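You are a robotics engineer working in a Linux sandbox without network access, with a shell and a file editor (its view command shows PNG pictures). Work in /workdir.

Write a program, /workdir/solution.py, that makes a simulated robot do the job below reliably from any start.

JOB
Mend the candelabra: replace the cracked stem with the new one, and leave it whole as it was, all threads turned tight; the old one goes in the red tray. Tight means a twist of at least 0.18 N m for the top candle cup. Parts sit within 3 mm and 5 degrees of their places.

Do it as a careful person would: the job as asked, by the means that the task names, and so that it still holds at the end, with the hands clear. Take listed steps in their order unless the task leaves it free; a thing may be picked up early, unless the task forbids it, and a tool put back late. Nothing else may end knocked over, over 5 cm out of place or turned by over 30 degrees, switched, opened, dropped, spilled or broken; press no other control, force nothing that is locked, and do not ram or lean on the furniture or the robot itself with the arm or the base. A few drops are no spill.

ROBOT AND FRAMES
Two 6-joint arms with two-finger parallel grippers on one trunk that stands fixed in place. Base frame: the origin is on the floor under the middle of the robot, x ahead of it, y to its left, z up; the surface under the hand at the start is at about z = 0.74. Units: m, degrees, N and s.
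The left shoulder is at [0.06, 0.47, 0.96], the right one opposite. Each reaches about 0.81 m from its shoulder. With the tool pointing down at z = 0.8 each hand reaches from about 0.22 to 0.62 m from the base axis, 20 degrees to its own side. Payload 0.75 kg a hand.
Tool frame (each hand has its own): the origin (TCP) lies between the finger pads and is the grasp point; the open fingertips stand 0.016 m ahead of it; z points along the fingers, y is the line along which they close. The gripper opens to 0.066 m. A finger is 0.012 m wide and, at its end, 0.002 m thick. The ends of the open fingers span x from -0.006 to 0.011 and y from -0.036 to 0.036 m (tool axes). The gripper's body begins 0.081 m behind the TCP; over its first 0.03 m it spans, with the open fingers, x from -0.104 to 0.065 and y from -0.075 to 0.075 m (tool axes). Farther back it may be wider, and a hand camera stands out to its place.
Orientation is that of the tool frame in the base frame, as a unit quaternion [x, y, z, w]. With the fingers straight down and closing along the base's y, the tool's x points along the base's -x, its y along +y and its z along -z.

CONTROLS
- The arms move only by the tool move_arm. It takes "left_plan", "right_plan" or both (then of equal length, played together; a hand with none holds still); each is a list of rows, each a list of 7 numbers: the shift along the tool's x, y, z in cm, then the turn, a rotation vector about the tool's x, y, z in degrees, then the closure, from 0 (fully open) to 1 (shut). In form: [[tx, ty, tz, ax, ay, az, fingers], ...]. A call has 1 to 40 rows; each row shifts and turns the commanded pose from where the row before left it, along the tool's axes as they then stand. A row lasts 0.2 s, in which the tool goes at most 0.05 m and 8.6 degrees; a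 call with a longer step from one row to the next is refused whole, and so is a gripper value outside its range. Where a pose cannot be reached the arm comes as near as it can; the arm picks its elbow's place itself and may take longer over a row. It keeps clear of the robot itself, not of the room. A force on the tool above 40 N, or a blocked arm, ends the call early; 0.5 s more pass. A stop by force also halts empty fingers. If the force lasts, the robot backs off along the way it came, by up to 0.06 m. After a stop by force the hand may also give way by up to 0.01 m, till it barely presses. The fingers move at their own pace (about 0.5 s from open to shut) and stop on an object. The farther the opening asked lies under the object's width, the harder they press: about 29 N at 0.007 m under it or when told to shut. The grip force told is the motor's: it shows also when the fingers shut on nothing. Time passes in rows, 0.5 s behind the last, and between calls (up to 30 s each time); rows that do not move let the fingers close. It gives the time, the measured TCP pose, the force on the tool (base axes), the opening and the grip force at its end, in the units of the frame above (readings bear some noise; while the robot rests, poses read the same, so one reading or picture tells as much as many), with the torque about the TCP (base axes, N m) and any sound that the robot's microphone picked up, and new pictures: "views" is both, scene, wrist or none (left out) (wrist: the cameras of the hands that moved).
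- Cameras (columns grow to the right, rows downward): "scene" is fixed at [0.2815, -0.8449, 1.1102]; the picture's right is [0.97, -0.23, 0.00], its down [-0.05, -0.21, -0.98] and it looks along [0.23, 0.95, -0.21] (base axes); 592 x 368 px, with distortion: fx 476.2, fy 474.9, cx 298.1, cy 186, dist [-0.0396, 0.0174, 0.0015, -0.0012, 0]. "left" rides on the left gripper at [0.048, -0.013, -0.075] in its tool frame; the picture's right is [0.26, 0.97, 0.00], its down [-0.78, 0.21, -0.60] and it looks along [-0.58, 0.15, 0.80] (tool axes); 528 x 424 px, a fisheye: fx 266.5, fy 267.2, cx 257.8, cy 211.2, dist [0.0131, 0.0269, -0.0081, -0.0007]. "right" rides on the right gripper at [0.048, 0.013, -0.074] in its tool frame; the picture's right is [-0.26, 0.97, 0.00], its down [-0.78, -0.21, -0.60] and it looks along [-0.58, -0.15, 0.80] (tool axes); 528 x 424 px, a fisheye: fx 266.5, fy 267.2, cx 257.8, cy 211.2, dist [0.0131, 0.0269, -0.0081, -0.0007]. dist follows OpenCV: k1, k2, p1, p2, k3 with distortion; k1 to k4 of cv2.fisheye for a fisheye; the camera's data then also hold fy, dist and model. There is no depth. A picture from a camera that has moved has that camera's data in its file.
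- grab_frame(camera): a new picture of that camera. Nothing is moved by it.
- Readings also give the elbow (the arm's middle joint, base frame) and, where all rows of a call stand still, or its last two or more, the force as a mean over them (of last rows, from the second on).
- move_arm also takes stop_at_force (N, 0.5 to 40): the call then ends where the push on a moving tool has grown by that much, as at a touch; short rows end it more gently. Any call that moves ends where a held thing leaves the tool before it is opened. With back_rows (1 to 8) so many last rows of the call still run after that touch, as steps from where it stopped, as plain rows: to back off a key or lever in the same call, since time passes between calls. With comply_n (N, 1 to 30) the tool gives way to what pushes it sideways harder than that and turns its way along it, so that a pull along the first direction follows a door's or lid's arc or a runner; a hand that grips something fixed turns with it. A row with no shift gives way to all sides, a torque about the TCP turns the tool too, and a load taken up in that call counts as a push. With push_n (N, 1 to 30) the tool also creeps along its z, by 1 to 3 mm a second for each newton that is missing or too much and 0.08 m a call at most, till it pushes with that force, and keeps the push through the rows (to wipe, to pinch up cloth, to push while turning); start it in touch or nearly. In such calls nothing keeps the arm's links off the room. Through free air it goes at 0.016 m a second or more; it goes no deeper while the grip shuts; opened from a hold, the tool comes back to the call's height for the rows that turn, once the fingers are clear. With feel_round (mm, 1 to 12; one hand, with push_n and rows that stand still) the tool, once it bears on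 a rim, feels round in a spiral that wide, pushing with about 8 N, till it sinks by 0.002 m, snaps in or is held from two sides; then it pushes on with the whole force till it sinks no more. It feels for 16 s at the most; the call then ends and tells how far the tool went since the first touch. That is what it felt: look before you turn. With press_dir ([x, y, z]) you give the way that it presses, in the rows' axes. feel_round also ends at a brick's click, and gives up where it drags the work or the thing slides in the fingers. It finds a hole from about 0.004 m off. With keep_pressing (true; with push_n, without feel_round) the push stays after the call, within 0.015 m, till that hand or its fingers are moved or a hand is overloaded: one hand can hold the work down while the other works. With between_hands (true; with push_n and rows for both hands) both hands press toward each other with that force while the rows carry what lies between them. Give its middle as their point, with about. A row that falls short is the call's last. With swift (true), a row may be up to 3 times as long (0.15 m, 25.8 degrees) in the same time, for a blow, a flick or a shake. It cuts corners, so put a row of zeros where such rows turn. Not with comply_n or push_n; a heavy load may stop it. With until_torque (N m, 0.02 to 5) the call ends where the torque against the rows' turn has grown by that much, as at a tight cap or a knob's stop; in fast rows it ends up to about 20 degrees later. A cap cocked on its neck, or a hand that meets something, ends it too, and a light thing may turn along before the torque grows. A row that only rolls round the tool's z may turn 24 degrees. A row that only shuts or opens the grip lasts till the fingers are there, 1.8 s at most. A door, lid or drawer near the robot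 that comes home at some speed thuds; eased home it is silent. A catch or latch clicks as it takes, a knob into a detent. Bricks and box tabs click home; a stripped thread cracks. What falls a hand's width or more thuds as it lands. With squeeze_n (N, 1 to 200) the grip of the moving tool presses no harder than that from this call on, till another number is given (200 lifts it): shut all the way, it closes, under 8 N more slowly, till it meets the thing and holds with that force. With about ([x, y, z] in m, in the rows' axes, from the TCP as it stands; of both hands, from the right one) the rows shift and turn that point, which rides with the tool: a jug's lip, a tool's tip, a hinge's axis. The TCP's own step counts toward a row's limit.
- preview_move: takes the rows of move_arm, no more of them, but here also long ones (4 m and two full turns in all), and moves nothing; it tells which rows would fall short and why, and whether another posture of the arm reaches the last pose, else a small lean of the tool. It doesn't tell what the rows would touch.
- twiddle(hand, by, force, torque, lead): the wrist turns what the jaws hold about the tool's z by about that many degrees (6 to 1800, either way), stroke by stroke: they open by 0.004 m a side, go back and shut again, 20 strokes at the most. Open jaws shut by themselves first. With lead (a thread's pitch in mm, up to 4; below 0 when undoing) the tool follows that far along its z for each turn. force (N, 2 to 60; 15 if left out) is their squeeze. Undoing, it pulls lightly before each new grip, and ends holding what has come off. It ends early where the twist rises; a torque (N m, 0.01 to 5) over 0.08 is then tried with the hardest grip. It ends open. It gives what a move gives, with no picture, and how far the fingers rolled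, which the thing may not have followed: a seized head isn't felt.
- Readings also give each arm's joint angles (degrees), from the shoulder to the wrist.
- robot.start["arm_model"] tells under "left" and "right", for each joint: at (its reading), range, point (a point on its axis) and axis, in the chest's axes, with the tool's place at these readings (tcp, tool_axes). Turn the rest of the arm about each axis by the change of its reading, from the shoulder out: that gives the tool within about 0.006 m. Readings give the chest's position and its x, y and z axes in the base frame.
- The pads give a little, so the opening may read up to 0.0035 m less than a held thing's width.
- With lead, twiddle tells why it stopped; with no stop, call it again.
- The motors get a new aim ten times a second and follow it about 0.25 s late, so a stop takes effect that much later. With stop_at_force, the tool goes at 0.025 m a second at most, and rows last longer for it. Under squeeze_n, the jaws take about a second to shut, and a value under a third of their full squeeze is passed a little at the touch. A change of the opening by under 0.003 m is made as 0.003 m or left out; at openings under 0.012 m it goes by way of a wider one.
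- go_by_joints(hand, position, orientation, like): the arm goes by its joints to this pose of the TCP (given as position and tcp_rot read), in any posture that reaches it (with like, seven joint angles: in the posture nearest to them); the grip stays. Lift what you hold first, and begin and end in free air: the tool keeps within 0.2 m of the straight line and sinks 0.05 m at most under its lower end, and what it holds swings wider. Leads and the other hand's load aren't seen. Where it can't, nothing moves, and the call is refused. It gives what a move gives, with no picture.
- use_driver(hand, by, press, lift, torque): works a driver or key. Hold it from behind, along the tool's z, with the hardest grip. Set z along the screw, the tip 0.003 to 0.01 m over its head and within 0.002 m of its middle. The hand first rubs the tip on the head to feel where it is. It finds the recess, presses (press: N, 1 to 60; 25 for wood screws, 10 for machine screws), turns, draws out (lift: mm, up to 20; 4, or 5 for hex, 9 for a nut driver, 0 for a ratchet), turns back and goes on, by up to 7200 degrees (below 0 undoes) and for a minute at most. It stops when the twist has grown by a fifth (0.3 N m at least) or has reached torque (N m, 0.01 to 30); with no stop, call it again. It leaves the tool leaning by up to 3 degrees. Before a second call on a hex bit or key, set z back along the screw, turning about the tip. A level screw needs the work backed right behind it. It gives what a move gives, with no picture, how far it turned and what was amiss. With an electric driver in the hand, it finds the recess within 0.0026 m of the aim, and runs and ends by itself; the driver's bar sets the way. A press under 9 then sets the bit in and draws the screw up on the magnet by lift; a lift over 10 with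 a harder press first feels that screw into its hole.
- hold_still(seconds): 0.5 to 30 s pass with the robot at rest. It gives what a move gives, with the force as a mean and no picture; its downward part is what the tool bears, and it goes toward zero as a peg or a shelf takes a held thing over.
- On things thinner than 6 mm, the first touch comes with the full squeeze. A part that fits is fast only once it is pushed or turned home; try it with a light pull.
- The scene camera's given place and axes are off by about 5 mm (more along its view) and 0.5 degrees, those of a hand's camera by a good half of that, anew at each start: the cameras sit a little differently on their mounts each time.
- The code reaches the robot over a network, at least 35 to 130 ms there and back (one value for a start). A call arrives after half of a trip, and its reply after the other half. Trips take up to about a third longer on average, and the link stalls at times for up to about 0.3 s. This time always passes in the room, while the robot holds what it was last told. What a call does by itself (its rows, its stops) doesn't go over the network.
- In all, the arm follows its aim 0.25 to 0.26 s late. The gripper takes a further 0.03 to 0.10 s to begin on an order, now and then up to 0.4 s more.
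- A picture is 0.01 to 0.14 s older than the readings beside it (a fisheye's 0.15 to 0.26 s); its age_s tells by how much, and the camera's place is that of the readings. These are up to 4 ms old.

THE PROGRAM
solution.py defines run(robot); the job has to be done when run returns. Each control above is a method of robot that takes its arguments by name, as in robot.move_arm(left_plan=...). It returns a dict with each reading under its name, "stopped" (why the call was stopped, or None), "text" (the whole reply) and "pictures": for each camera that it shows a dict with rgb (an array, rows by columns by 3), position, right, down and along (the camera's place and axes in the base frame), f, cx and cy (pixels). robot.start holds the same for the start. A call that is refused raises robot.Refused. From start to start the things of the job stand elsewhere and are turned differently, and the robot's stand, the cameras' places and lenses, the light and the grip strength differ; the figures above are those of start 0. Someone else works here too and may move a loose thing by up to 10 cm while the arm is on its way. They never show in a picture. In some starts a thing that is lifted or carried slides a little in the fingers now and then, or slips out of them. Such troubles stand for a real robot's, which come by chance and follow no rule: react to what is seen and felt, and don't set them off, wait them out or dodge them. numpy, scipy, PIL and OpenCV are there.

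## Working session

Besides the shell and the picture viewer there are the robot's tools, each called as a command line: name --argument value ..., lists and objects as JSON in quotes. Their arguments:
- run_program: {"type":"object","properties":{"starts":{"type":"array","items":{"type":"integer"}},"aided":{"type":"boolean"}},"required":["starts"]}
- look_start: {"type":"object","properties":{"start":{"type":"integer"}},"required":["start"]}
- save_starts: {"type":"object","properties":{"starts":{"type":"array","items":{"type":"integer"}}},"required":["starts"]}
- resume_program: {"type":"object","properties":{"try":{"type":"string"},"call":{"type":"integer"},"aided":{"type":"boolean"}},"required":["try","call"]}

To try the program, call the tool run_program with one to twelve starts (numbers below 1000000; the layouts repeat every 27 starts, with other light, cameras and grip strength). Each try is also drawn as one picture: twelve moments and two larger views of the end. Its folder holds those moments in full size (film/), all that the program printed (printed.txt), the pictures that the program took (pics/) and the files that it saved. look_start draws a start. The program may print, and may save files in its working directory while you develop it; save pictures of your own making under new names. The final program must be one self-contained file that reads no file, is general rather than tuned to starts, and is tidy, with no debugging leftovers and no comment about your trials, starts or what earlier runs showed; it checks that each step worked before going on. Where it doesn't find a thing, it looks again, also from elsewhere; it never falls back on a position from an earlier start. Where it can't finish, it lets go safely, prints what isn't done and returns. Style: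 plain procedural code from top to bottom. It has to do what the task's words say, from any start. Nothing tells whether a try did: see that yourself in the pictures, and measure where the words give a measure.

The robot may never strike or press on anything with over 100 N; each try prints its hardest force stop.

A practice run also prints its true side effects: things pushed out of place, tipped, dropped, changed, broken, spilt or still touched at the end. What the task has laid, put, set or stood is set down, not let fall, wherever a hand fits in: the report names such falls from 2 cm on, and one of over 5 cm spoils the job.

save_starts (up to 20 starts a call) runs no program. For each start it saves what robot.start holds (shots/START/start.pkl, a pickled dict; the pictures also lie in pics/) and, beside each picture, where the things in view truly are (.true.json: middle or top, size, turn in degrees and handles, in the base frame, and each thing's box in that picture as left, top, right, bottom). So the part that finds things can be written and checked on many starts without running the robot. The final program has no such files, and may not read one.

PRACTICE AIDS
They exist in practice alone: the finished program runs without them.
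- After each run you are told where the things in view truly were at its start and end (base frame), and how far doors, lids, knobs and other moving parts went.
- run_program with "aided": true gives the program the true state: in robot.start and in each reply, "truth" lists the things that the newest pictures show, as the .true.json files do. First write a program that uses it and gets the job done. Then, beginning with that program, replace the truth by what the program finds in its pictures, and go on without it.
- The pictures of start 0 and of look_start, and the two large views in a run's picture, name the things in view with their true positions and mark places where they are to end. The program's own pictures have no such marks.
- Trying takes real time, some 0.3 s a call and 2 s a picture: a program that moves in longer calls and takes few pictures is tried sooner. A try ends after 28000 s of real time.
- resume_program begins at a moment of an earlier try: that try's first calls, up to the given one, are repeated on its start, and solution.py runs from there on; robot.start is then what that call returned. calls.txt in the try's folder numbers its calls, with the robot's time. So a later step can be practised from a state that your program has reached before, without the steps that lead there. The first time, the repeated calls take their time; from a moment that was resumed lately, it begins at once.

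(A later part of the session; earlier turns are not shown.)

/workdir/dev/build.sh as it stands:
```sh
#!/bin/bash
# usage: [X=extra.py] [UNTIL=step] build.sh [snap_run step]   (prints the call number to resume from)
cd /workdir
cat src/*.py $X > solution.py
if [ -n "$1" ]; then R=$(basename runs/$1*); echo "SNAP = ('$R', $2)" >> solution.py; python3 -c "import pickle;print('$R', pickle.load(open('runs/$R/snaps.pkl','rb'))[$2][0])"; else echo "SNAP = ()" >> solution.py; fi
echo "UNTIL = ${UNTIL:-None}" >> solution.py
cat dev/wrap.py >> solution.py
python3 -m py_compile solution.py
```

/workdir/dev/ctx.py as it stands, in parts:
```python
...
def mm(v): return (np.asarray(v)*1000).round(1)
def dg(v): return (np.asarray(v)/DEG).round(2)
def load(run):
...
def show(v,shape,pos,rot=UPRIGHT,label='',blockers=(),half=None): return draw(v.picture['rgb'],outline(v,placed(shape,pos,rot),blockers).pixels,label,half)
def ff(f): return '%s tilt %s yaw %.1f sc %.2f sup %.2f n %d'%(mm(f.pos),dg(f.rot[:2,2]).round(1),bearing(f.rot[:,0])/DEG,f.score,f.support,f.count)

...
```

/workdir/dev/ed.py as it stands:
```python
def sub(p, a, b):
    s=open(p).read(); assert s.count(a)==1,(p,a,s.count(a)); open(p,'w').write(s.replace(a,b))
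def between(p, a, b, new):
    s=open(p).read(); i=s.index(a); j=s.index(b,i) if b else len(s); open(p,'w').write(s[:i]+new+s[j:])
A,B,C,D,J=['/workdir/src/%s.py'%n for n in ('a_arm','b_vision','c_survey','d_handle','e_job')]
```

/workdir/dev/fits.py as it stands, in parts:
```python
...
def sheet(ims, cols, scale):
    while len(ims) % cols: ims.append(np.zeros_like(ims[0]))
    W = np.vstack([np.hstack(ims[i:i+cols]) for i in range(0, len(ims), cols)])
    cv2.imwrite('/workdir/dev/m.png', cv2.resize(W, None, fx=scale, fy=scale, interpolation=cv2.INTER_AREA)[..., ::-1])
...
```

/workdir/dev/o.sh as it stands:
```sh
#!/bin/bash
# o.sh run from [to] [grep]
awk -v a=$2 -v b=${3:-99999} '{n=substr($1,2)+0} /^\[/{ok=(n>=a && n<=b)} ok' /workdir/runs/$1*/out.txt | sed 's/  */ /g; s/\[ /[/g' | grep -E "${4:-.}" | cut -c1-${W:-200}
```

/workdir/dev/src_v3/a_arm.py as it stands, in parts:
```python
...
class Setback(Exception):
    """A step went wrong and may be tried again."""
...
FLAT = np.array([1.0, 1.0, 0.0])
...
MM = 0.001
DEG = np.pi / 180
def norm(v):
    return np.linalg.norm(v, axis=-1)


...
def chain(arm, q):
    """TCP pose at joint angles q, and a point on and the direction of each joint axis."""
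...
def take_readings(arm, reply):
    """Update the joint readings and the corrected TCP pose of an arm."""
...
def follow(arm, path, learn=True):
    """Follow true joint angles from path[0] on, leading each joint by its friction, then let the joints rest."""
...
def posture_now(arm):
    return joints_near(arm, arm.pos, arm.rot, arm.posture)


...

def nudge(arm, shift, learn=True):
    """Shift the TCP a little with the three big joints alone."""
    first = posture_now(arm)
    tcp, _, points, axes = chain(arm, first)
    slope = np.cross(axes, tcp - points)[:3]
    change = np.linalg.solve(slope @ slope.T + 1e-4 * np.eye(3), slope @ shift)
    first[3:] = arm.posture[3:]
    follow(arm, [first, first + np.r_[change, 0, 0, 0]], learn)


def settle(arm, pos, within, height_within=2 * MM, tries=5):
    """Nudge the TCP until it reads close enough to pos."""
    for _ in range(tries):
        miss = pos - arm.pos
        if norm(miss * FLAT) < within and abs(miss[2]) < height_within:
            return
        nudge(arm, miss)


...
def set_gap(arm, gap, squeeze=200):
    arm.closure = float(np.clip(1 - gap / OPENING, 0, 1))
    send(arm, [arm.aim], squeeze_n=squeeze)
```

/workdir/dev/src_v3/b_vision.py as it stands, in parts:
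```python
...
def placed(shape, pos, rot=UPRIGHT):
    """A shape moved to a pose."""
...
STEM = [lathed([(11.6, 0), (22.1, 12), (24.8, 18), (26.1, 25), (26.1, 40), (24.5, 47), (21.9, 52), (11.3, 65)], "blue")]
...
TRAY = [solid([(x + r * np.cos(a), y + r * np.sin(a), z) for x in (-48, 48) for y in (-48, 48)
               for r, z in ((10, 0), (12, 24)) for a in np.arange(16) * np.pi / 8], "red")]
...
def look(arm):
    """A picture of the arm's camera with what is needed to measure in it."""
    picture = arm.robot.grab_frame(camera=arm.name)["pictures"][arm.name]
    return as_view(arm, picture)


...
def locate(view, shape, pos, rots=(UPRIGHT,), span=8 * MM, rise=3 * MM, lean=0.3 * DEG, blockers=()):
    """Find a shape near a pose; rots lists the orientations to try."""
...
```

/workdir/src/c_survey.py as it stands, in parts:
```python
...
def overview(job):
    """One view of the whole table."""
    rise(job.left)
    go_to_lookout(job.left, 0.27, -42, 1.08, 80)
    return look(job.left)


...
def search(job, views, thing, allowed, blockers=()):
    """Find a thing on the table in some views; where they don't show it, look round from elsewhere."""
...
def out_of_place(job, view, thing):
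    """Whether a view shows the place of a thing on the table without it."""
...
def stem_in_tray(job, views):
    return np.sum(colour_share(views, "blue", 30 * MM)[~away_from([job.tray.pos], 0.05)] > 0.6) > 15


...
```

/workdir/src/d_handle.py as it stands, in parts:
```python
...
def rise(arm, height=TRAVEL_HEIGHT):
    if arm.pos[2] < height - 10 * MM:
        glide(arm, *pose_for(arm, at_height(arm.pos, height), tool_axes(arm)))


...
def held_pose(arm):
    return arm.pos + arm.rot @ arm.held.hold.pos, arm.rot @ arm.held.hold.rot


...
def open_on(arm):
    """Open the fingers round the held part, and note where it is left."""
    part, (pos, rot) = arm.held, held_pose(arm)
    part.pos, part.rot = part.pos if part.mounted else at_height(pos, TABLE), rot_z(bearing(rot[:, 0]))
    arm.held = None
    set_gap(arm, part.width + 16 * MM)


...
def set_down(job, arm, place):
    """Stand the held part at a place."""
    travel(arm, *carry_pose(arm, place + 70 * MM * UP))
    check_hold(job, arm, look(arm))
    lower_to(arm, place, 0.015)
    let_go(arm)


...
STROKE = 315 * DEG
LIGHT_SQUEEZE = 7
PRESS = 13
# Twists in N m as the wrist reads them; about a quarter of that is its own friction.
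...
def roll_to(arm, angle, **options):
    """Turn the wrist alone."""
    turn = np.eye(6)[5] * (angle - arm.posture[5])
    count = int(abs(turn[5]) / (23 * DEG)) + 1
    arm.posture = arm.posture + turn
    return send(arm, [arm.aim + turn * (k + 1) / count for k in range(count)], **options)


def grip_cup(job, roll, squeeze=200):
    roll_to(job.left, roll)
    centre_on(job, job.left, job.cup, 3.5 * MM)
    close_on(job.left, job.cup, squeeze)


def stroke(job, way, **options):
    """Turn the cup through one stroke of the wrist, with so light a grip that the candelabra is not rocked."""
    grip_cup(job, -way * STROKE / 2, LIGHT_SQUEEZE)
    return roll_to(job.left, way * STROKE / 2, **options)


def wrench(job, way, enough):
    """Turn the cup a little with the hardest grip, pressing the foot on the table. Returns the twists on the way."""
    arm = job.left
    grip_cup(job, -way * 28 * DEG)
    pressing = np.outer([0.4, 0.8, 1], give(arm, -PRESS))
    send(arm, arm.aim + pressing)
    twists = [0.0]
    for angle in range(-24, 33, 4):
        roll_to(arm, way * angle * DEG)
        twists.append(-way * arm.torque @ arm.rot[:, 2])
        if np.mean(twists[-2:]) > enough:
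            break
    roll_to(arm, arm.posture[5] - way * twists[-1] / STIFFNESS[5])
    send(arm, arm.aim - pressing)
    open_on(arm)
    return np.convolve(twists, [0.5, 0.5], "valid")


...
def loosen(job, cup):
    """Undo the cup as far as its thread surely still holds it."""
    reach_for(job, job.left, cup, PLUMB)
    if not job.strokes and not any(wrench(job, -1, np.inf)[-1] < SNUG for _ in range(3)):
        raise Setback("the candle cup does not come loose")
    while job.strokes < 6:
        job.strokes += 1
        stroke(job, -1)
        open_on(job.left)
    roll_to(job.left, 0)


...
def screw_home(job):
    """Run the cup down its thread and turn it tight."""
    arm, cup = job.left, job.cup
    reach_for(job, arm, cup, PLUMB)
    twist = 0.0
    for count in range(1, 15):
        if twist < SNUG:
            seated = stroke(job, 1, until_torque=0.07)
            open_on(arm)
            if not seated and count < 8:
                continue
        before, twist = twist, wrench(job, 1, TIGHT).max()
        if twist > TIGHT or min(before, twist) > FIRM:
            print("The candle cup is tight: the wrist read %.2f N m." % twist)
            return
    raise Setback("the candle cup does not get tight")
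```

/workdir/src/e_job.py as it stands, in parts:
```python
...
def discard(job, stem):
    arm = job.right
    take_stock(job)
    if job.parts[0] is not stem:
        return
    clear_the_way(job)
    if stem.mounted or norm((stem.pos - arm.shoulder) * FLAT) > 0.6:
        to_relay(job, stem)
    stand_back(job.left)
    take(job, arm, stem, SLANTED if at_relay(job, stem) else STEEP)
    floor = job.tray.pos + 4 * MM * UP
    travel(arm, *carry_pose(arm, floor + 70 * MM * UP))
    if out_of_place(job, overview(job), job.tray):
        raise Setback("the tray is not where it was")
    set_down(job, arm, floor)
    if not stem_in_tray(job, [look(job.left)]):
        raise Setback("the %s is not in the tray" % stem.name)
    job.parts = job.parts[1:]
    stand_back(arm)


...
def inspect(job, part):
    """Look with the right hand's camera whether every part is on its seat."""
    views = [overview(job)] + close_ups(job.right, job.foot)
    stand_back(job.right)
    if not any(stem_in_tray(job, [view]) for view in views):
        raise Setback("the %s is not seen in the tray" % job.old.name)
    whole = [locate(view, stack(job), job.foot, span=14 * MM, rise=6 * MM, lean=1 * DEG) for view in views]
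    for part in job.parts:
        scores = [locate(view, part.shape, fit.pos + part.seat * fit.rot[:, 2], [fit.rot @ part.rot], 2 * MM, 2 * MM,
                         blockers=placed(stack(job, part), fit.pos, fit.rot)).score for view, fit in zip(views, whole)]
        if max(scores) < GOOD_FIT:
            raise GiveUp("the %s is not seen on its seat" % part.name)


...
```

View /workdir/dev/m.png

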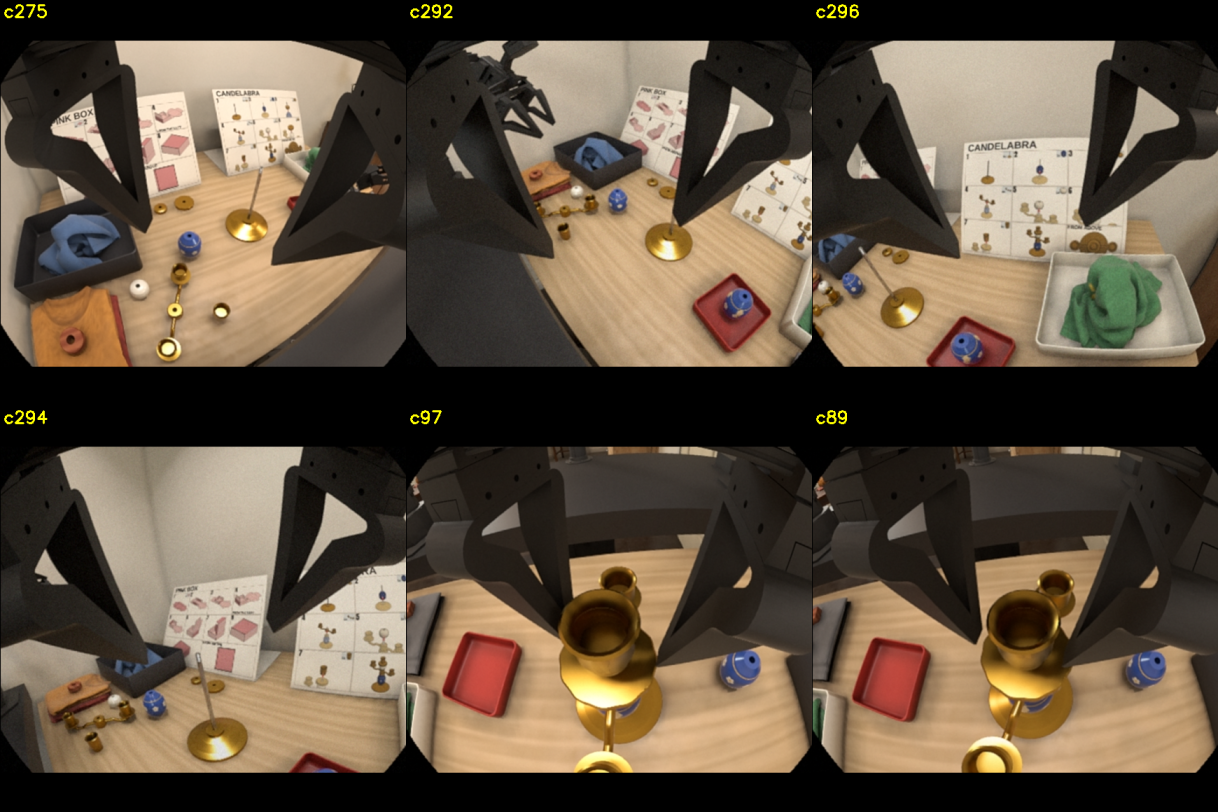

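```bash
cd /workdir && cat > dev/t13.py <<'E'
import sys
exec(open('/workdir/dev/ctx.py').read())
job,L,view=load(sys.argv[1]); a=job.left; prev=None
for i in range(int(sys.argv[2]),int(sys.argv[3])):
    n,k,r=L[i]
    if 'left_plan' not in k: continue
    take_readings(a,r)
    if prev is not None: print(i,len(k['left_plan']),'daim',dg(r['aim']-prev[1])[:5],'dq',dg(a.q-prev[0])[:5],'lag',dg(r['aim']-a.q)[:5], 'rad %.1f z %.1f'%(mm(norm((a.pos-a.shoulder)*FLAT)),mm(a.pos[2])))
    prev=(a.q.copy(),r['aim'])
print(dg(a.q),dg(a.offset))
E
python3 dev/t13.py 028_start57 57 101
```

```text
58 9 daim [0. 0. 0. 0. 0.] dq [-0.01  0.05  0.23  0.29 -0.38] lag [-0.01 -1.09 -0.48 -0.14  0.08] rad 573.7 z 941.2
60 3 daim [ 0.01 -0.35  0.55  0.    0.  ] dq [ 0.01  0.04  1.2  -0.01 -0.56] lag [-0.02 -1.47 -1.14 -0.13  0.64] rad 571.6 z 934.4
61 3 daim [ 0.   -0.49  0.4   0.    0.  ] dq [ 0.   -1.05  0.99 -0.04 -0.44] lag [-0.02 -0.91 -1.73 -0.09  1.09] rad 570.2 z 939.4
62 3 daim [ 0.01 -0.15  0.44  0.    0.  ] dq [ 0.   -0.01  0.25 -0.02  0.19] lag [-0.   -1.05 -1.54 -0.07  0.9 ] rad 568.7 z 938.1
63 1 daim [0. 0. 0. 0. 0.] dq [-0.21 -0.03 -0.2  -0.1   0.45] lag [ 0.2  -1.02 -1.33  0.04  0.45] rad 567.8 z 939.4
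64 14 daim [0. 0. 0. 0. 0.] dq [ 0.31  0.08 -0.75  0.21  0.21] lag [-0.1  -1.1  -0.59 -0.17  0.24] rad 569.6 z 942.7
65 1 daim [0. 0. 0. 0. 0.] dq [-0.01 -0.04  0.11  0.05 -0.1 ] lag [-0.1  -1.06 -0.7  -0.22  0.34] rad 569.6 z 942.5
66 14 daim [0. 0. 0. 0. 0.] dq [ 0.02  0.01 -0.35 -0.15  0.44] lag [-0.12 -1.07 -0.35 -0.07 -0.1 ] rad 569.2 z 944.2
68 3 daim [ 0.09  0.48 -1.38  0.   -0.  ] dq [-0.02  0.97 -1.55  0.02 -0.22] lag [-0.01 -1.56 -0.18 -0.09  0.12] rad 574.7 z 943.2
69 3 daim [-0.02 -0.29  0.46  0.    0.  ] dq [ 0.02 -0.09  0.48 -0.01 -0.05] lag [-0.04 -1.75 -0.2  -0.08  0.17] rad 573.4 z 941.5
70 3 daim [ 0.   -0.2   0.21  0.    0.  ] dq [-0.05 -0.07  0.22  0.18  0.  ] lag [ 0.01 -1.87 -0.21 -0.27  0.17] rad 572.7 z 941.0
71 1 daim [0. 0. 0. 0. 0.] dq [-0.   -0.06 -0.3  -0.27  0.45] lag [ 0.01 -1.82  0.09  0.   -0.28] rad 572.1 z 943.1
72 14 daim [0. 0. 0. 0. 0.] dq [-0.06 -0.21  0.3   0.06 -0.45] lag [ 0.07 -1.6  -0.21 -0.06  0.17] rad 572.8 z 943.7
73 1 daim [0. 0. 0. 0. 0.] dq [-0.01 -0.   -0.02  0.05  0.07] lag [ 0.08 -1.6  -0.19 -0.1   0.1 ] rad 572.6 z 943.8
74 14 daim [0. 0. 0. 0. 0.] dq [ 0.01 -0.08 -0.53 -0.05  0.61] lag [ 0.07 -1.52  0.35 -0.05 -0.51] rad 572.2 z 947.4
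76 3 daim [-0.06  0.04  0.14  0.    0.  ] dq [-0.02  0.25 -0.03  0.03  0.25] lag [ 0.02 -1.73  0.52 -0.08 -0.76] rad 571.4 z 944.9
77 3 daim [-0.01  0.1  -0.07  0.   -0.  ] dq [ 0.01  0.03  0.89 -0.08 -0.75] lag [-0.   -1.66 -0.44 -0.   -0.01] rad 571.1 z 939.9
78 3 daim [ 0.03 -0.4   0.69  0.    0.  ] dq [ 0.01 -0.99  1.1  -0.02 -0.08] lag [ 0.01 -1.07 -0.85  0.02  0.08] rad 568.0 z 943.7
79 1 daim [0. 0. 0. 0. 0.] dq [-0.13 -0.01 -0.11  0.07  0.21] lag [ 0.14 -1.06 -0.74 -0.05 -0.14] rad 567.6 z 944.4
80 14 daim [0. 0. 0. 0. 0.] dq [ 0.22 -0.01 -0.13 -0.04 -0.85] lag [-0.07 -1.06 -0.62 -0.01  0.71] rad 571.0 z 945.4
81 1 daim [0. 0. 0. 0. 0.] dq [-0.04 -0.03  0.03  0.07  0.28] lag [-0.04 -1.03 -0.65 -0.09  0.44] rad 569.9 z 945.4
82 14 daim [0. 0. 0. 0. 0.] dq [ 0.01  0.01 -0.7  -0.11  0.78] lag [-0.05 -1.04  0.05  0.02 -0.35] rad 569.5 z 948.9
84 3 daim [ 0.11  0.57 -1.23  0.   -0.  ] dq [-0.01  0.71 -0.7  -0.   -0.08] lag [ 0.06 -1.18 -0.49  0.02 -0.27] rad 571.9 z 945.8
85 1 daim [0. 0. 0. 0. 0.] dq [ 0.03 -0.01  0.4   0.19 -0.41] lag [ 0.03 -1.17 -0.88 -0.17  0.13] rad 572.0 z 943.8
86 14 daim [0. 0. 0. 0. 0.] dq [-0.01 -0.01 -0.1   0.04  0.  ] lag [ 0.04 -1.17 -0.79 -0.2   0.13] rad 572.3 z 944.4
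87 1 daim [0. 0. 0. 0. 0.] dq [ 0.02 -0.01 -0.4  -0.2   0.32] lag [ 0.03 -1.15 -0.38 -0.01 -0.19] rad 572.5 z 946.6
88 14 daim [0. 0. 0. 0. 0.] dq [-0.02 -0.04 -0.37  0.05  0.23] lag [ 0.05 -1.12 -0.01 -0.06 -0.42] rad 572.9 z 949.0
90 3 daim [ 0.   -0.   -0.09  0.   -0.  ] dq [ 0.    0.02 -0.4   0.15  0.29] lag [ 0.05 -1.14  0.3  -0.2  -0.71] rad 573.1 z 950.9
91 3 daim [-0.05  0.24 -0.09  0.   -0.  ] dq [ 0.1   0.86 -0.63 -0.22  0.21] lag [-0.1  -1.76  0.84  0.01 -0.92] rad 574.2 z 945.7
92 3 daim [ 0.08 -0.04 -0.01  0.   -0.  ] dq [-0.01  0.07  0.08  0.17 -0.2 ] lag [-0.01 -1.87  0.75 -0.16 -0.73] rad 574.6 z 944.7
93 1 daim [0. 0. 0. 0. 0.] dq [ 0.05 -0.04  0.2  -0.08 -0.07] lag [-0.06 -1.83  0.55 -0.08 -0.65] rad 574.3 z 944.0
94 14 daim [0. 0. 0. 0. 0.] dq [-0.21 -0.29  0.99 -0.01 -1.09] lag [ 0.15 -1.54 -0.44 -0.07  0.44] rad 574.9 z 941.7
95 1 daim [0. 0. 0. 0. 0.] dq [ 0.02  0.01  0.   -0.06  0.49] lag [ 0.13 -1.56 -0.44 -0.01 -0.05] rad 573.2 z 941.4
96 14 daim [0. 0. 0. 0. 0.] dq [ 0.32 -0.06 -0.17  0.15  0.11] lag [-0.19 -1.5  -0.27 -0.17 -0.16] rad 573.4 z 942.9
98 3 daim [ 0.1   0.65 -1.86  0.   -0.01] dq [-0.07  0.64 -2.43 -0.    0.18] lag [-0.02 -1.49  0.31 -0.17 -0.34] rad 580.3 z 950.0
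99 1 daim [0. 0. 0. 0. 0.] dq [ 0.01 -0.01  0.    0.    0.01] lag [-0.03 -1.48  0.3  -0.17 -0.36] rad 580.3 z 950.1
100 14 daim [0. 0. 0. 0. 0.] dq [ 0.03 -0.35  1.15  0.03 -0.98] lag [-0.06 -1.13 -0.85 -0.19  0.63] rad 580.2 z 947.5
[ -46.26   45.72   40.54    1.11   84.64 -154.71] [ 0.61 -0.13  0.37 -1.1   1.75 -2.1 ]
```

```bash
cd /workdir && for r in 027 028_start57 028_start68; do dev/o.sh $r 0 9999 'HOLD.*pitch 4[0-9]' | head -2; done; cat > dev/t14.py <<'E'
exec(open('/workdir/dev/ctx.py').read())
ims=[]
for run in ('027','028_start57','028_start68'):
    job,L,view=load(run)
    f=[l for l in open(glob.glob('/workdir/runs/%s*/out.txt'%run)[0]) if ' r blue1' in l and int(l[1:].split()[0])>200][2]
    i=int(f[1:].split()[0]); p=np.array(re.search(r'blue1 \[([^]]*)\]',f)[1].split(),float)*MM
    v=view(i); bl=placed(STEM,p)
    for d in ((0,0),(0.03,0),(0,0.03),(-.05,.03),(0.08,0)):
        fit=locate(v,TRAY,job.tray.pos+[*d,0],[job.tray.rot],12*MM,6*MM,blockers=bl); print(run,i,d,ff(fit),mm(job.tray.pos))
        if d==(0,0): ims.append(show(v,TRAY,fit.pos,fit.rot,run,bl,260))
sheet(ims,3,0.65)
E
python3 dev/t14.py
```

```text
[241 427s] HOLD [23.5 -0.3 28.2] pitch 46.9 side 0.7
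[270 483s] HOLD [28.3 0.3 28.4] pitch 46.0 side 0.0
[242 436s] HOLD [25.9 0.4 27.4] pitch 45.1 side -0.6
027 241 (0, 0) [558.9   6.1 744.6] tilt [-0.   0.2] yaw 24.4 sc 0.97 sup 0.98 n 132 [558.4   6.2 740. ]
027 241 (0.03, 0) [580.   14.9 742.9] tilt [-0. -0.] yaw 24.5 sc 0.60 sup 0.55 n 123 [558.4   6.2 740. ]
027 241 (0, 0.03) [565.4  27.7 734.9] tilt [-0.  0.] yaw 26.4 sc 0.16 sup 0.13 n 119 [558.4   6.2 740. ]
027 241 (-0.05, 0.03) [511.6  24.1 745.6] tilt [-0. -0.] yaw 25.3 sc 0.28 sup 0.28 n 148 [558.4   6.2 740. ]
027 241 (0.08, 0) [646.   14.1 733.9] tilt [ 0. -0.] yaw 24.3 sc 0.15 sup 0.14 n 149 [558.4   6.2 740. ]
028_start57 270 (0, 0) [ 419.2 -159.7  742.3] tilt [ 0.1 -0. ] yaw 77.4 sc 0.96 sup 0.99 n 130 [ 422.  -159.3  740. ]
028_start57 270 (0.03, 0) [ 451.8 -163.8  739.8] tilt [ 0.1 -0. ] yaw 77.9 sc 0.40 sup 0.41 n 129 [ 422.  -159.3  740. ]
028_start57 270 (0, 0.03) [ 427.3 -139.3  739.2] tilt [0. 0.] yaw 77.7 sc 0.30 sup 0.31 n 126 [ 422.  -159.3  740. ]
028_start57 270 (-0.05, 0.03) [ 379.  -138.9  733. ] tilt [0. 0.] yaw 77.1 sc 0.39 sup 0.34 n 122 [ 422.  -159.3  740. ]
028_start57 270 (0.08, 0) [ 505.4 -156.5  747.2] tilt [-0. -0.] yaw 78.3 sc 0.18 sup 0.19 n 148 [ 422.  -159.3  740. ]
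028_start68 242 (0, 0) [ 506.  -115.7  743.9] tilt [ 0. -0.] yaw 5.9 sc 0.98 sup 1.00 n 122 [ 506.3 -115.5  740. ]
028_start68 242 (0.03, 0) [ 532.  -113.   743.9] tilt [0. 0.] yaw 5.9 sc 0.65 sup 0.69 n 113 [ 506.3 -115.5  740. ]
028_start68 242 (0, 0.03) [504.5 -89.8 742.8] tilt [0. 0.] yaw 6.7 sc 0.16 sup 0.14 n 117 [ 506.3 -115.5  740. ]
028_start68 242 (-0.05, 0.03) [467.8 -86.8 745.6] tilt [0. 0.] yaw 6.2 sc 0.25 sup 0.25 n 139 [ 506.3 -115.5  740. ]
028_start68 242 (0.08, 0) [ 591.5 -106.5  743.3] tilt [ 0.3 -0.1] yaw 6.3 sc 0.30 sup 0.27 n 148 [ 506.3 -115.5  740. ]
```

View /workdir/dev/m.png

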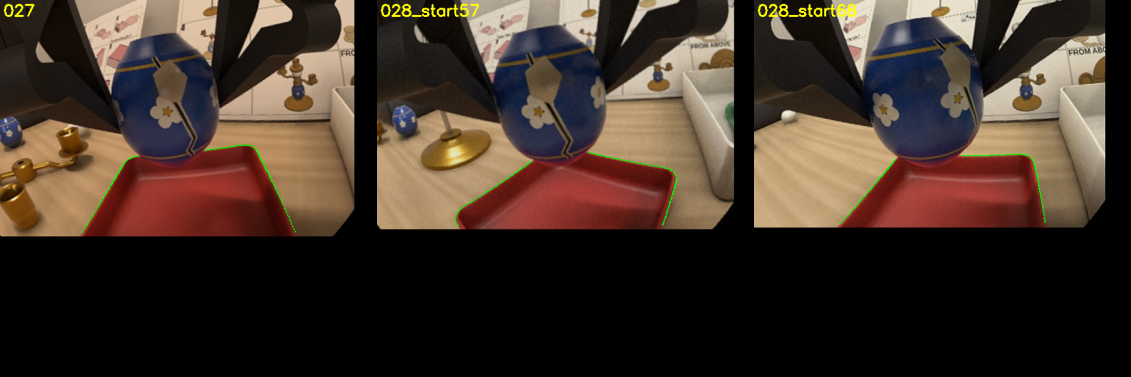

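```bash
cd /workdir && grep -c COMES runs/02[3-8]*/out.txt; for r in 023 024 027 028_start68; do dev/o.sh $r 0 140 'COMES|TRUTH.*cup' | sed -E 's/TRUTH.*cup ([0-9 ]*y[-0-9]*).*/\1/; s/ [0-9]+s\]/]/' | tr '\n' ' '; echo; done
python3 - <<'E'
exec(open('dev/ed.py').read())
between(A,'def nudge(','def settle(','''def nudge(arm, shift, learn=True):
    """Shift the TCP a little with the three big joints; the wrist helps only where the arm is almost stretched."""
    first = posture_now(arm)
    share = np.array([1, 1, 1, 0, 0.5 * (first[2] < 55 * DEG), 0])
    tcp, _, points, axes = chain(arm, first)
    slope = np.cross(axes, tcp - points) * share[:, None]
    change = share * np.linalg.solve(slope @ slope.T + 1e-4 * np.eye(6), slope @ shift)
    first = np.where(share, first, arm.posture)
    follow(arm, [first, first + change], learn)


''')
sub(D,'LIGHT_SQUEEZE = 7\n','')
between(D,'def stroke(','def wrench(','''def stroke(job, way, count, **options):
    """Turn the cup through one stroke of the wrist.

    The grip is so light that the candelabra is not rocked, and gets firmer once count strokes should have done.
    """
    grip_cup(job, -way * STROKE / 2, 4 if count < 8 else 8)
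    return roll_to(job.left, way * STROKE / 2, **options)


''')
sub(D,'''        stroke(job, -1)
        open_on(job.left)''','''        stroke(job, -1, job.strokes)
        open_on(job.left)''')
sub(D,'''        stroke(job, -1)
        set_gap(arm, 0)''','''        job.strokes += 1
        stroke(job, -1, job.strokes)
        set_gap(arm, 0)''')
sub(D,'stroke(job, 1, until_torque=0.07)','stroke(job, 1, count, until_torque=0.07)')
E
for r in 027 028_start57 028_start68; do dev/o.sh $r 480 9999 'STEP 14|!!|WRENCH|TRUTH.*cup' | sed -E 's/TRUTH.*cup ([0-9 ]*y[-0-9]*).*/\1/; s/ [0-9]+s\]/]/' | tr '\n' ' '; echo; done; UNTIL=3 dev/build.sh 028_start57 1
```

```text
runs/023_start71/out.txt:1
runs/024_start98/out.txt:1
runs/025_start98/out.txt:0
runs/026_start98/out.txt:0
runs/027_start125/out.txt:2
runs/028_start57/out.txt:3
runs/028_start68/out.txt:2
[57] 375 349 933 y80 [63] 374 350 934 y32 [70] 374 351 935 y-12 [75] 373 352 936 y-59 [81] 373 353 937 y-122 [88] 373 355 938 y174 [95] 372 355 940 y128 
[56] 375 349 933 y80 [61] 375 349 934 y26 [66] 375 349 935 y-23 [72] 375 349 936 y-80 [77] 375 349 937 y-125 [82] 375 349 939 y-173 [89] 375 349 940 y138 [102] COMES True [108] 552 243 820 y-67 [115] 557 242 758 y-67 
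[56] 375 349 933 y80 [62] 375 349 934 y30 [67] 375 349 935 y-15 [72] 375 349 936 y-65 [77] 375 349 937 y-117 [83] 375 349 939 y-163 [90] 375 349 940 y143 [105] COMES True [111] 475 125 821 y-79 [118] 476 126 758 y-79 
[57] 336 81 933 y47 [63] 336 81 934 y-7 [68] 336 81 935 y-53 [73] 336 81 936 y-114 [78] 336 81 937 y-158 [83] 336 81 939 y155 [90] 336 81 940 y106 [102] COMES True [108] 327 359 827 y-65 [115] 326 359 758 y-63 
[485] 376 349 937 y38 [490] 376 349 936 y81 [495] 376 349 935 y129 [501] 376 349 934 y-177 [503] !! stopped in row 13 (left hand): the torque grew by the amount asked; the commanded pose is now the measured one ['stopped in row 13 (left hand): the torque grew by the amount asked; the c [506] 375 348 933 y-62 [521] WRENCH [0.09 0.18 0.19 0.23 0.28 0.31 0.36] [524] 375 348 933 y-87 
[512] 484 53 982 y132 [515] 477 50 945 y132 [522] 475 51 941 y132 [529] STEP 14 call 529 tighten ['candle cup'] [531] 480 50 940 y78 [547] 480 50 939 y123 [555] 480 50 938 y159 [560] 480 50 937 y-165 [567] 480 50 936 y-128 [575] 480 50 935 y-93 [580] 480 50 934 y-56 [582] !! stopped in row 10 (left hand): the torque grew by the amount asked; the commanded pose is now the measured one ['stopped in row 10 (left hand): the torque grew by the amount asked; the  [585] 481 49 933 y109 [602] WRENCH [0.02 0.11 0.15 0.16 0.13 0.13 0.19 0.22 0.26 0.3 0.35] [605] 477 48 933 y86 [631] !! None ["left hand out of reach, approached as far as the arm can: row 5 (row 5: the arm can't take that pose from this posture; short by 0.011 m and 2.0 degrees)"] 
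[485] 337 79 935 y87 [490] 337 79 934 y138 [492] !! stopped in row 11 (left hand): the torque grew by the amount asked; the commanded pose is now the measured one ['stopped in row 11 (left hand): the torque grew by the amount asked; the c [495] 337 79 933 y-89 [512] WRENCH [0.07 0.16 0.19 0.2 0.2 0.22 0.28 0.32 0.35] [515] 337 79 933 y-122 
028_start57 25
```

resume_program --try "028_start57" --call 25 --aided true

```text
start 57: the program ran to its end; ended at 207 s after 99 calls; force stops 0; side effects: none; picture: runs/029_start57/film.png
truly, at the start (base frame, m): candelabra foot middle [0.462, 0.057, 0.833], turned -29.0 degrees; new stem middle [0.461, 0.222, 0.773], turned -60.0 degrees; brass collar middle [0.462, 0.057, 0.84], turned -29.0 degrees; brass arm piece middle [0.462, 0.057, 0.87], turned -29.0 degrees; white china ball middle [0.462, 0.057, 0.887], turned -29.0 degrees; brass drip pan middle [0.462, 0.057, 0.909], turned -29.0 degrees; top candle cup middle [0.462, 0.057, 0.933], turned -29.0 degrees; cracked stem middle [0.462, 0.057, 0.8], turned -29.0 degrees; scrap tray top [0.424, -0.161, 0.744], turned -103.0 degrees; red tray middle [0.424, -0.161, 0.754], turned -103.0 degrees
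truly, at the end (base frame, m): candelabra foot middle [0.462, 0.059, 0.833], turned -27.0 degrees; new stem middle [0.461, 0.222, 0.773], turned -60.0 degrees; brass collar middle [0.462, 0.059, 0.84], turned -27.0 degrees; brass arm piece middle [0.462, 0.059, 0.87], turned -27.0 degrees; white china ball middle [0.462, 0.059, 0.887], turned -27.0 degrees; brass drip pan middle [0.462, 0.059, 0.909], turned -27.0 degrees; top candle cup middle [0.296, 0.228, 0.758], turned 37.0 degrees; cracked stem middle [0.462, 0.059, 0.8], turned -27.0 degrees; scrap tray top [0.424, -0.161, 0.744], turned -103.0 degrees; folded red t-shirt middle [0.335, 0.502, 0.75], turned -91.0 degrees; folded orange t-shirt middle [0.336, 0.51, 0.771], turned -89.0 degrees; brush middle [0.37, -0.435, 0.784], turned -88.0 degrees; red tray middle [0.424, -0.161, 0.754], turned -103.0 degrees; folded grey shorts middle [0.336, -0.432, 0.763], turned -89.0 degrees; cedar block middle [0.295, -0.435, 0.779], turned -73.0 degrees; green t-shirt middle [0.57, -0.401, 0.776], its own corners (two of the hem, then the upper outer ends) [[0.491, -0.405, 0.745], [0.563, -0.397, 0.745], [0.619, -0.499, 0.745], [0.515, -0.324, 0.745]], the middle of its top edge [0.654, -0.424, 0.749], 21% lying open
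 real 322 s cpu 9
```

```bash
cd /workdir && dev/o.sh 029 32 92 'mv|gap l 0|roll -15|TRUTH|COMES' | sed -E 's/TRUTH (foot [0-9 ]*y[-0-9]*)?.*cup ([0-9 ]*y[-0-9]*).*/\1 cup \2/; s/ [0-9]+s\]/]/; s/ q \[.*//' | cut -c1-110
```

```text
[34]  cup 462 57 934 y-39
[35] mv l 1 [456.8 57.5 941.5] err [0.5 -1.3 0.1]
[36] mv l 1 [455.5 58.7 934.5] err [-0.9 -0.2 -6.9]
[37] mv l 1 [455.5 59. 943.3] err [-0.9 0.1 1.9]
[38] gap l 0 -> 29.3 [454.6 59.2 940.3]
[39] roll -154.71 lag -0.71 [457. 58.2 946. ] F [3.9 -2.6 -0.3] Tr -0.01 gap 28.9
[42] foot 462 58 833 y-29 cup 462 58 935 y-109
[43] gap l 0 -> 29.6 [455.2 59.1 944.3]
[44] roll -154.93 lag -0.48 [457.2 59. 942.6] F [6.9 -6.2 3.9] Tr -0.02 gap 29.3
[47] foot 462 58 833 y-28 cup 462 58 936 y177
[48] mv l 1 [456.6 58.8 948.2] err [-1.2 -0.7 2.4]
[49] gap l 0 -> 29.6 [457.3 58.5 946.3]
[50] roll -154.89 lag -0.53 [457. 59.6 944.6] F [2. -3. -0.8] Tr -0.02 gap 29.3
[53]  cup 462 58 937 y84
[54] gap l 0 -> 28.5 [457.4 58.9 946.3]
[55] roll -154.73 lag -0.68 [457.2 58.7 947.2] F [4.9 -4. 5.2] Tr -0.03 gap 28.9
[58]  cup 462 58 938 y36
[59] gap l 0 -> 29.6 [456.6 59. 947.2]
[60] roll -154.9 lag -0.51 [457.3 59. 949.9] F [-5.1 6.6 -3.6] Tr -0.00 gap 29.3
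[63] mv l 2 [457.2 58.7 997.1] err [-0.1 -0.3 -2.9]
[64] mv l 10 [259.1 289.1 1083.3] err [-1.5 -0.3 3.3]
[65]  cup 462 58 939 y-39
[66] mv l 10 [455. 65.3 1004.2] err [2.7 0.1 2. ]
[68] mv l 3 [456.1 63.2 984.3] err [1.6 1. 1.4]
[69] mv l 5 [457.3 56.4 947.9] err [-0.8 -2.2 -0.3]
[71] mv l 1 [455.2 58.5 944.3] err [-1.9 -0.7 -3.6]
[72] mv l 1 [457.8 58.1 947.3] err [0.4 -1.4 -0.7]
[73] mv l 1 [456.1 59.8 947.7] err [-1. 0.6 -0.3]
[76] gap l 0 -> 29.3 [455.3 59.7 946.5]
[77] roll -154.8 lag -0.58 [455.6 59.5 948. ] F [-0.4 0.8 0.7] Tr -0.02 gap 29.3
[78] gap l 0 -> 28.1 [456.4 58.9 948.1]
[79] mv l 3 [456.9 59.1 947.9] err [-1.3 2. -12.1]
[80] mv l 3 [456.9 59.4 947.9] err [0.5 0.5 -0.2]
[80] COMES False
[83] foot 462 59 833 y-27 cup 462 59 940 y-115
[84] mv l 1 [458.1 61.4 949.4] err [1.3 0.8 2.1]
[85] mv l 1 [457.3 61. 945.8] err [0.6 0.5 -1.5]
[86] gap l 0 -> 28.9 [456.5 60.5 945.3]
[87] roll -155.13 lag -0.25 [456.6 61.5 944.6] F [3.9 -5.3 1.4] Tr 0.04 gap 28.5
[88] gap l 0 -> 27.4 [456.7 61.5 944.4]
[89] mv l 3 [457.9 59.1 952.4] err [-0.7 -0.4 -3.8]
[89] COMES True
[90] mv l 4 [456.5 59.6 968.3] err [-1.2 0.5 -5.4]
[92] mv l 1 [454.2 59. 1003.7] err [-2. -0.1 3.7]
```

```bash
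cd /workdir && python3 - <<'E'
exec(open('dev/ed.py').read())
sub(J,'''    if out_of_place(job, overview(job), job.tray):
        raise Setback("the tray is not where it was")
    set_down(job, arm, floor)
    if not stem_in_tray(job, [look(job.left)]):
''','''    held = placed(STEM, *held_pose(arm))
    if locate(look(arm), TRAY, job.tray.pos, [job.tray.rot], 12 * MM, 6 * MM, blockers=held).score < 0.7:
        raise Setback("the tray is not where it was")
    set_down(job, arm, floor)
    rise(arm)
    if not stem_in_tray(job, [look(arm)]):
''')
sub(J,'''    if not any(stem_in_tray(job, [view]) for view in views):
        raise Setback("the %s is not seen in the tray" % job.old.name)
''','')
E
ls runs/018*; cat runs/018*/printed.txt | tail -5; tail -30 runs/018*/out.txt | sed 's/  */ /g' | cut -c1-220
```

```text
calls.txt
film
film.png
fits.pkl
locs.pkl
log.pkl
out.txt
pics
printed.txt
snap.txt
snaps.pkl
solution.py
    r = orig(*a, **k); fn(r, *a, **k); return r
  File "solution.py", line 199, in send
    raise Setback("the %s arm was stopped: %s" % (arm.name, reply["stopped"]))
<run_path>.Setback: the left arm was stopped: stopped in row 4 (left hand): the held thing left the tool; the commanded pose is now the measured one
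 real 412 s cpu 14
[136 633s] fit#33 r brass23 [444.9 32.3 738.3] tilt [ 0.5 -0.4] yaw 0 sc 0.69 sup 0.85 n 368
[136 633s] fit#34 r white1 [447.7 27.9 927.7] tilt [1. 0.7] yaw -2 sc 0.48 sup 0.88 n 42
[136 633s] OFFSET ball [-1.1 3. -4.4] across 2.8 own [-0.1 1.3 -6.3] own across 0.9
[137 634s] mv l 1 [448.1 29.3 948.1] err [-0.2 -0.2 -0.9] q [-3. 66. -1.] F [ 2.4 -3.2 -1.5] gap 37.8
[138 636s] mv l 1 [446.8 29.7 949.6] err [-1.2 -0.1 0.7] q [-3. 66. -1.] F [-3.7 2.7 -1.8] gap 37.8
[139 637s] mv l 1 [448.2 30. 948.2] err [ 0.1 -0.7 -0.5] q [-3. 66. -1.] F [ 2.1 -1.7 0.4] gap 37.8
[140 638s] mv l 1 [447.7 30.6 939.1] err [-0.4 -0.1 -1.6] q [-3. 66. -1.] F [ 1.2 -0.5 -1.4] gap 37.8
[141 638s] TRUTH ball 453 32 933 y-2 t2
[141 638s] fit#35 r brass23 [444.8 32.4 737.7] tilt [ 0.5 -0.3] yaw 0 sc 0.68 sup 0.85 n 357
[141 638s] fit#36 r white1 [444.4 30.9 915.9] tilt [ 1.8 -0.5] yaw -3 sc 0.45 sup 0.90 n 42
[141 638s] OFFSET ball [2.2 0.5 6.7] across -1.3 own [ 0.4 -0.8 6.6] own across -0.3
[142 640s] mv r 2 [ 364.9 -76.3 1000. ] err [ 0.7 -1. 0. ] q [ 8. -11. 1.] F [-0.1 -0.3 -0.2] gap 65.8
[143 644s] mv r 11 [ 413.4 -283.9 1058.1] err [ 0.3 -1.7 -1.9] q [ 7. 61. 3.] F [-0.3 0.3 -0.6] gap 65.8
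[144 646s] mv l 7 [447.4 30.1 901.9] err [-0.3 -0.1 0.1] q [-3. 57. -1.] F [ 1.3 -1.3 -0.1] gap 37.8
[145 648s] mv l 5 [447.7 30.4 893. ] err [-0. 0.2 3.2] q [-3. 56. -1.] F [-2.3 2.1 -0.6] gap 37.8
[146 649s] gap l 55.8 -> 55.7 [447.8 30.3 893.1]
[147 650s] mv l 4 [438.9 40.9 936.1] err [0.3 0.1 0.2] q [-3. 61. -2.] F [ 2. -1. 0.5] gap 55.7
[148 650s] TRUTH ball 453 32 887 y-2 t0
[148 650s] STEP 11 call 365 mount ['drip pan']
[149 652s] mv l 2 [ 437.6 41.5 1004.7] err [-1.3 0.5 4.7] q [-3. 72. -1.] F [-1.8 1.3 -1.7] gap 65.8
[150 655s] mv l 10 [339.5 365.8 999.5] err [ 0.1 -1.3 -0.5] q [-3. 56. -2.] F [ 2.1 -0.3 0.1] gap 65.8
[151 658s] mv l 10 [340.6 365.6 821. ] err [ 1.2 -1.5 3.1] q [-3. 14. -1.] F [ 1.3 -0.1 0.9] gap 65.8
[152 658s] fit#37 l brass1 [357.7 358.6 742.6] tilt [ 1.1 -0.1] yaw 26 sc 0.90 sup 0.99 n 110
[153 660s] mv l 3 [345.4 363.6 796.9] err [-0.8 0.7 0.8] q [-0. 9. -5.] F [-0.7 1.1 -0.4] gap 65.8
[154 662s] mv l 5 [355.4 359.3 762.7] err [-0.9 0.2 -0.1] q [-0. 2. -4.] F [-0.7 -0.2 -0.8] gap 65.8
[155 662s] fit#38 l brass1 [357.8 359.1 740.6] tilt [ 0.3 -0.2] yaw 26 sc 0.85 sup 0.92 n 158
[156 664s] mv l 1 [356.8 362. 760. ] err [-0.1 2.7 0. ] q [ 7. 2. -12.] F [-0.9 -0.5 -0.5] gap 65.8
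[157 665s] mv l 1 [356.8 359.1 760.1] err [-0.3 0.3 0. ] q [ 4. 2. -9.] F [-0.6 1. -1.5] gap 65.8
[158 666s] gap l 0 -> 53.5 [356.7 359. 760.1]
[159 668s] !! stopped in row 4 (left hand): the held thing left the tool; the commanded pose is now the measured one ['stopped in row 4 (left hand): the held thing left the tool; the commanded pose is now the measured on
```

```bash
cd /workdir && python3 - <<'E'
import pickle
L=pickle.load(open([__import__('glob').glob('runs/018*')[0]][0]+'/log.pkl','rb'))
print(L[-1][1]); print(L[-1][2]['text'][:1200])
E
grep -h "gap l 0" runs/0{19,24,27,28}*/out.txt | awk '$7>52 && $7<58 {print $1,$7,$8,$9,$10,$11}' ; ls runs | tr '\n' ' '; grep -h HOLD runs/02[78]*/out.txt | sed 's/  */ /g' | cut -d' ' -f3- | paste - - - | cut -c1-170
```

```text
{'left_plan': [[-1.68589, -0.33787, -3.17464, 0.45366, -0.95424, 0.19443, 1.0], [-1.06839, -0.10629, -2.84526, 0.33549, -0.04327, -0.12495, 1.0], [-1.05047, -0.25721, -2.85149, 0.4128, -0.03271, 0.14306, 1.0], [-1.04086, -0.26717, -2.8554, 0.38597, -0.02934, 0.1901, 1.0], [-1.03008, -0.27083, -2.85607, 0.34959, -0.0254, 0.22901, 1.0], [-1.01954, -0.26985, -2.85382, 0.30844, -0.02143, 0.25911, 1.0], [-1.01012, -0.2656, -2.84935, 0.26598, -0.01768, 0.28122, 1.0], [-1.00226, -0.25907, -2.84342, 0.22445, -0.01426, 0.29692, 1.0], [0.0, 0.0, 0.0, 0.0, 0.0, 0.0, 1.0], [0.41701, 0.0326, 0.65012, -0.13967, 1.00267, -0.07312, 1.0], [0.0, 0.0, 0.0, 0.0, 0.0, 0.0, 1.0], [0.0, 0.0, 0.0, 0.0, 0.0, 0.0, 1.0], [0.0, 0.0, 0.0, 0.0, 0.0, 0.0, 1.0], [0.0, 0.0, 0.0, 0.0, 0.0, 0.0, 1.0]]}
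time_s: 667.6
left_position: [0.3639, 0.3586, 0.8721]
left_tcp_rot: [0.131, 0.976, -0.045, 0.166]
left_force: [0.7, -0.8, -2.3]
left_torque: [0.0, -0.04, 0.05]
left_finger_gap: 0.0
left_gripper_force: 25.9
left_joint angles: [19.4, -4.4, 0.0, 137.2, 2.5, 27.6, 2.1]
left_elbow: [0.094, 0.458, 1.264]
right_position: [0.4138, -0.282, 1.0654]
right_tcp_rot: [-0.168, 0.96, 0.107, 0.195]
right_force: [1.0, 0.6, -0.6]
right_torque: [-0.02, 0.02, 0.01]
right_finger_gap: 0.0658
right_gripper_force: 0.0
right_joint angles: [25.0, -8.1, 0.0, 101.9, 6.7, 61.4, 3.2]
right_elbow: [0.0748, -0.463, 1.265]
left joints allow a turn about the tool's z of: [170.0, -170.0]
chest position: [-0.0001, -0.0, 0.96]
chest axes: [[1.0, 0.0, 0.0], [0.0, 1.0, 0.0], [0.0, 0.0, 1.0]]
stopped in row 4 (left hand): the held thing left the tool; the commanded pose is now the measured one
[10 53.2 [355.4 359.3 760.6] 
[122 53.4 [372.7 351.5 925.7] 
[126 53.7 [372.7 351.8 925.8] 
[408 53.5 [306.8 -61. 763. ]
[151 54.3 [468. 53.6 922.1] 
[479 54.3 [608.7 175.8 757.8] 
[123 53.5 [329.6 84.5 927.4] 
[403 53.5 [397.9 393.9 763.3] 
003_start1 004_start1 004_start2 005_start2 006_start11 007_start11 008_start11 009_start11 010_start11 011_start11 013_start27 013_start29 013_start30 013_start40 013_start43 013_start44 014_start29 015_start29 016_start29 017_start29 018_start29 019_start29 020_start29 021_start29 022_start29 023_start71 024_start98 025_start98 026_start98 027_start125 028_start57 028_start68 029_start57 HOLD [ 0.5 0.2 26.4] pitch 91.6 side -0.3	HOLD [ 5.2 -0.4 19.3] pitch 71.8 side 1.5	HOLD [ 8.3 -0.2 23. ] pitch 72.0 side 0.9
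HOLD [ 6. 0.1 21.1] pitch 74.4 side -0.1	HOLD [ 3.1 0.1 18.7] pitch 71.3 side 0.7	HOLD [31.8 -0.4 17.8] pitch 23.8 side 0.8
HOLD [23.5 -0.3 28.2] pitch 46.9 side 0.7	HOLD [13.3 0.2 34.9] pitch 72.9 side -0.1	HOLD [31.3 0.5 18.6] pitch 25.2 side -0.5
HOLD [ 6.1 -0.1 18.6] pitch 69.9 side 0.9	HOLD [ 6. -0. 19.8] pitch 74.0 side 0.1	HOLD [ 8.8 -0.3 22. ] pitch 72.1 side 1.0
HOLD [ 5. -0.2 16. ] pitch 71.3 side 0.2	HOLD [ 5.8 -0.1 25.1] pitch 74.7 side 0.2	HOLD [-2.2 -1.7 27. ] pitch 97.1 side 2.1
HOLD [ 2.4 -0.2 17.1] pitch 71.8 side 0.3	HOLD [ 8.6 -0.1 22.7] pitch 72.2 side -0.1	HOLD [ 7.6 -0.1 22.1] pitch 73.5 side 0.0
HOLD [ 4.8 0.1 19.4] pitch 70.2 side -0.4	HOLD [33.7 -0.5 16.8] pitch 23.0 side 0.9	HOLD [28.3 0.3 28.4] pitch 46.0 side 0.0
HOLD [10.5 0. 35.7] pitch 73.4 side -0.3	HOLD [34.9 -0.1 18.5] pitch 24.2 side 0.2	HOLD [ 5.5 -0.1 18.8] pitch 70.5 side 0.5
HOLD [ 2.9 0. 20.8] pitch 74.0 side -0.4	HOLD [ 7.5 -0.4 21. ] pitch 72.0 side 1.4	HOLD [ 2.1 -0.2 16.8] pitch 71.9 side 0.1
HOLD [ 6.6 0.3 25.4] pitch 73.6 side -1.1	HOLD [ 0.6 -0.2 24.6] pitch 91.8 side -0.4	HOLD [ 5.4 -0.3 19.9] pitch 70.8 side 0.3
HOLD [ 6.8 -0.2 22.8] pitch 71.6 side 0.7	HOLD [ 6. -0.1 20.5] pitch 73.8 side -0.0	HOLD [ 4.7 -0.1 19.3] pitch 71.4 side -0.1
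HOLD [32.5 -0. 17.1] pitch 23.4 side -0.0	HOLD [25.9 0.4 27.4] pitch 45.1 side -0.6	HOLD [12.8 -0.3 35.6] pitch 73.4 side 0.4
HOLD [34.4 -0.2 17.6] pitch 23.2 side 0.4	HOLD [ 3.7 0.1 20.5] pitch 71.6 side -0.1	HOLD [ 5.7 -0. 20.8] pitch 73.8 side -0.1
HOLD [ 9.8 -0. 21.4] pitch 72.0 side -0.3	HOLD [ 5.7 -0.2 18.7] pitch 70.8 side 0.1	HOLD [ 5.4 -0.3 24.4] pitch 74.8 side 0.2
```

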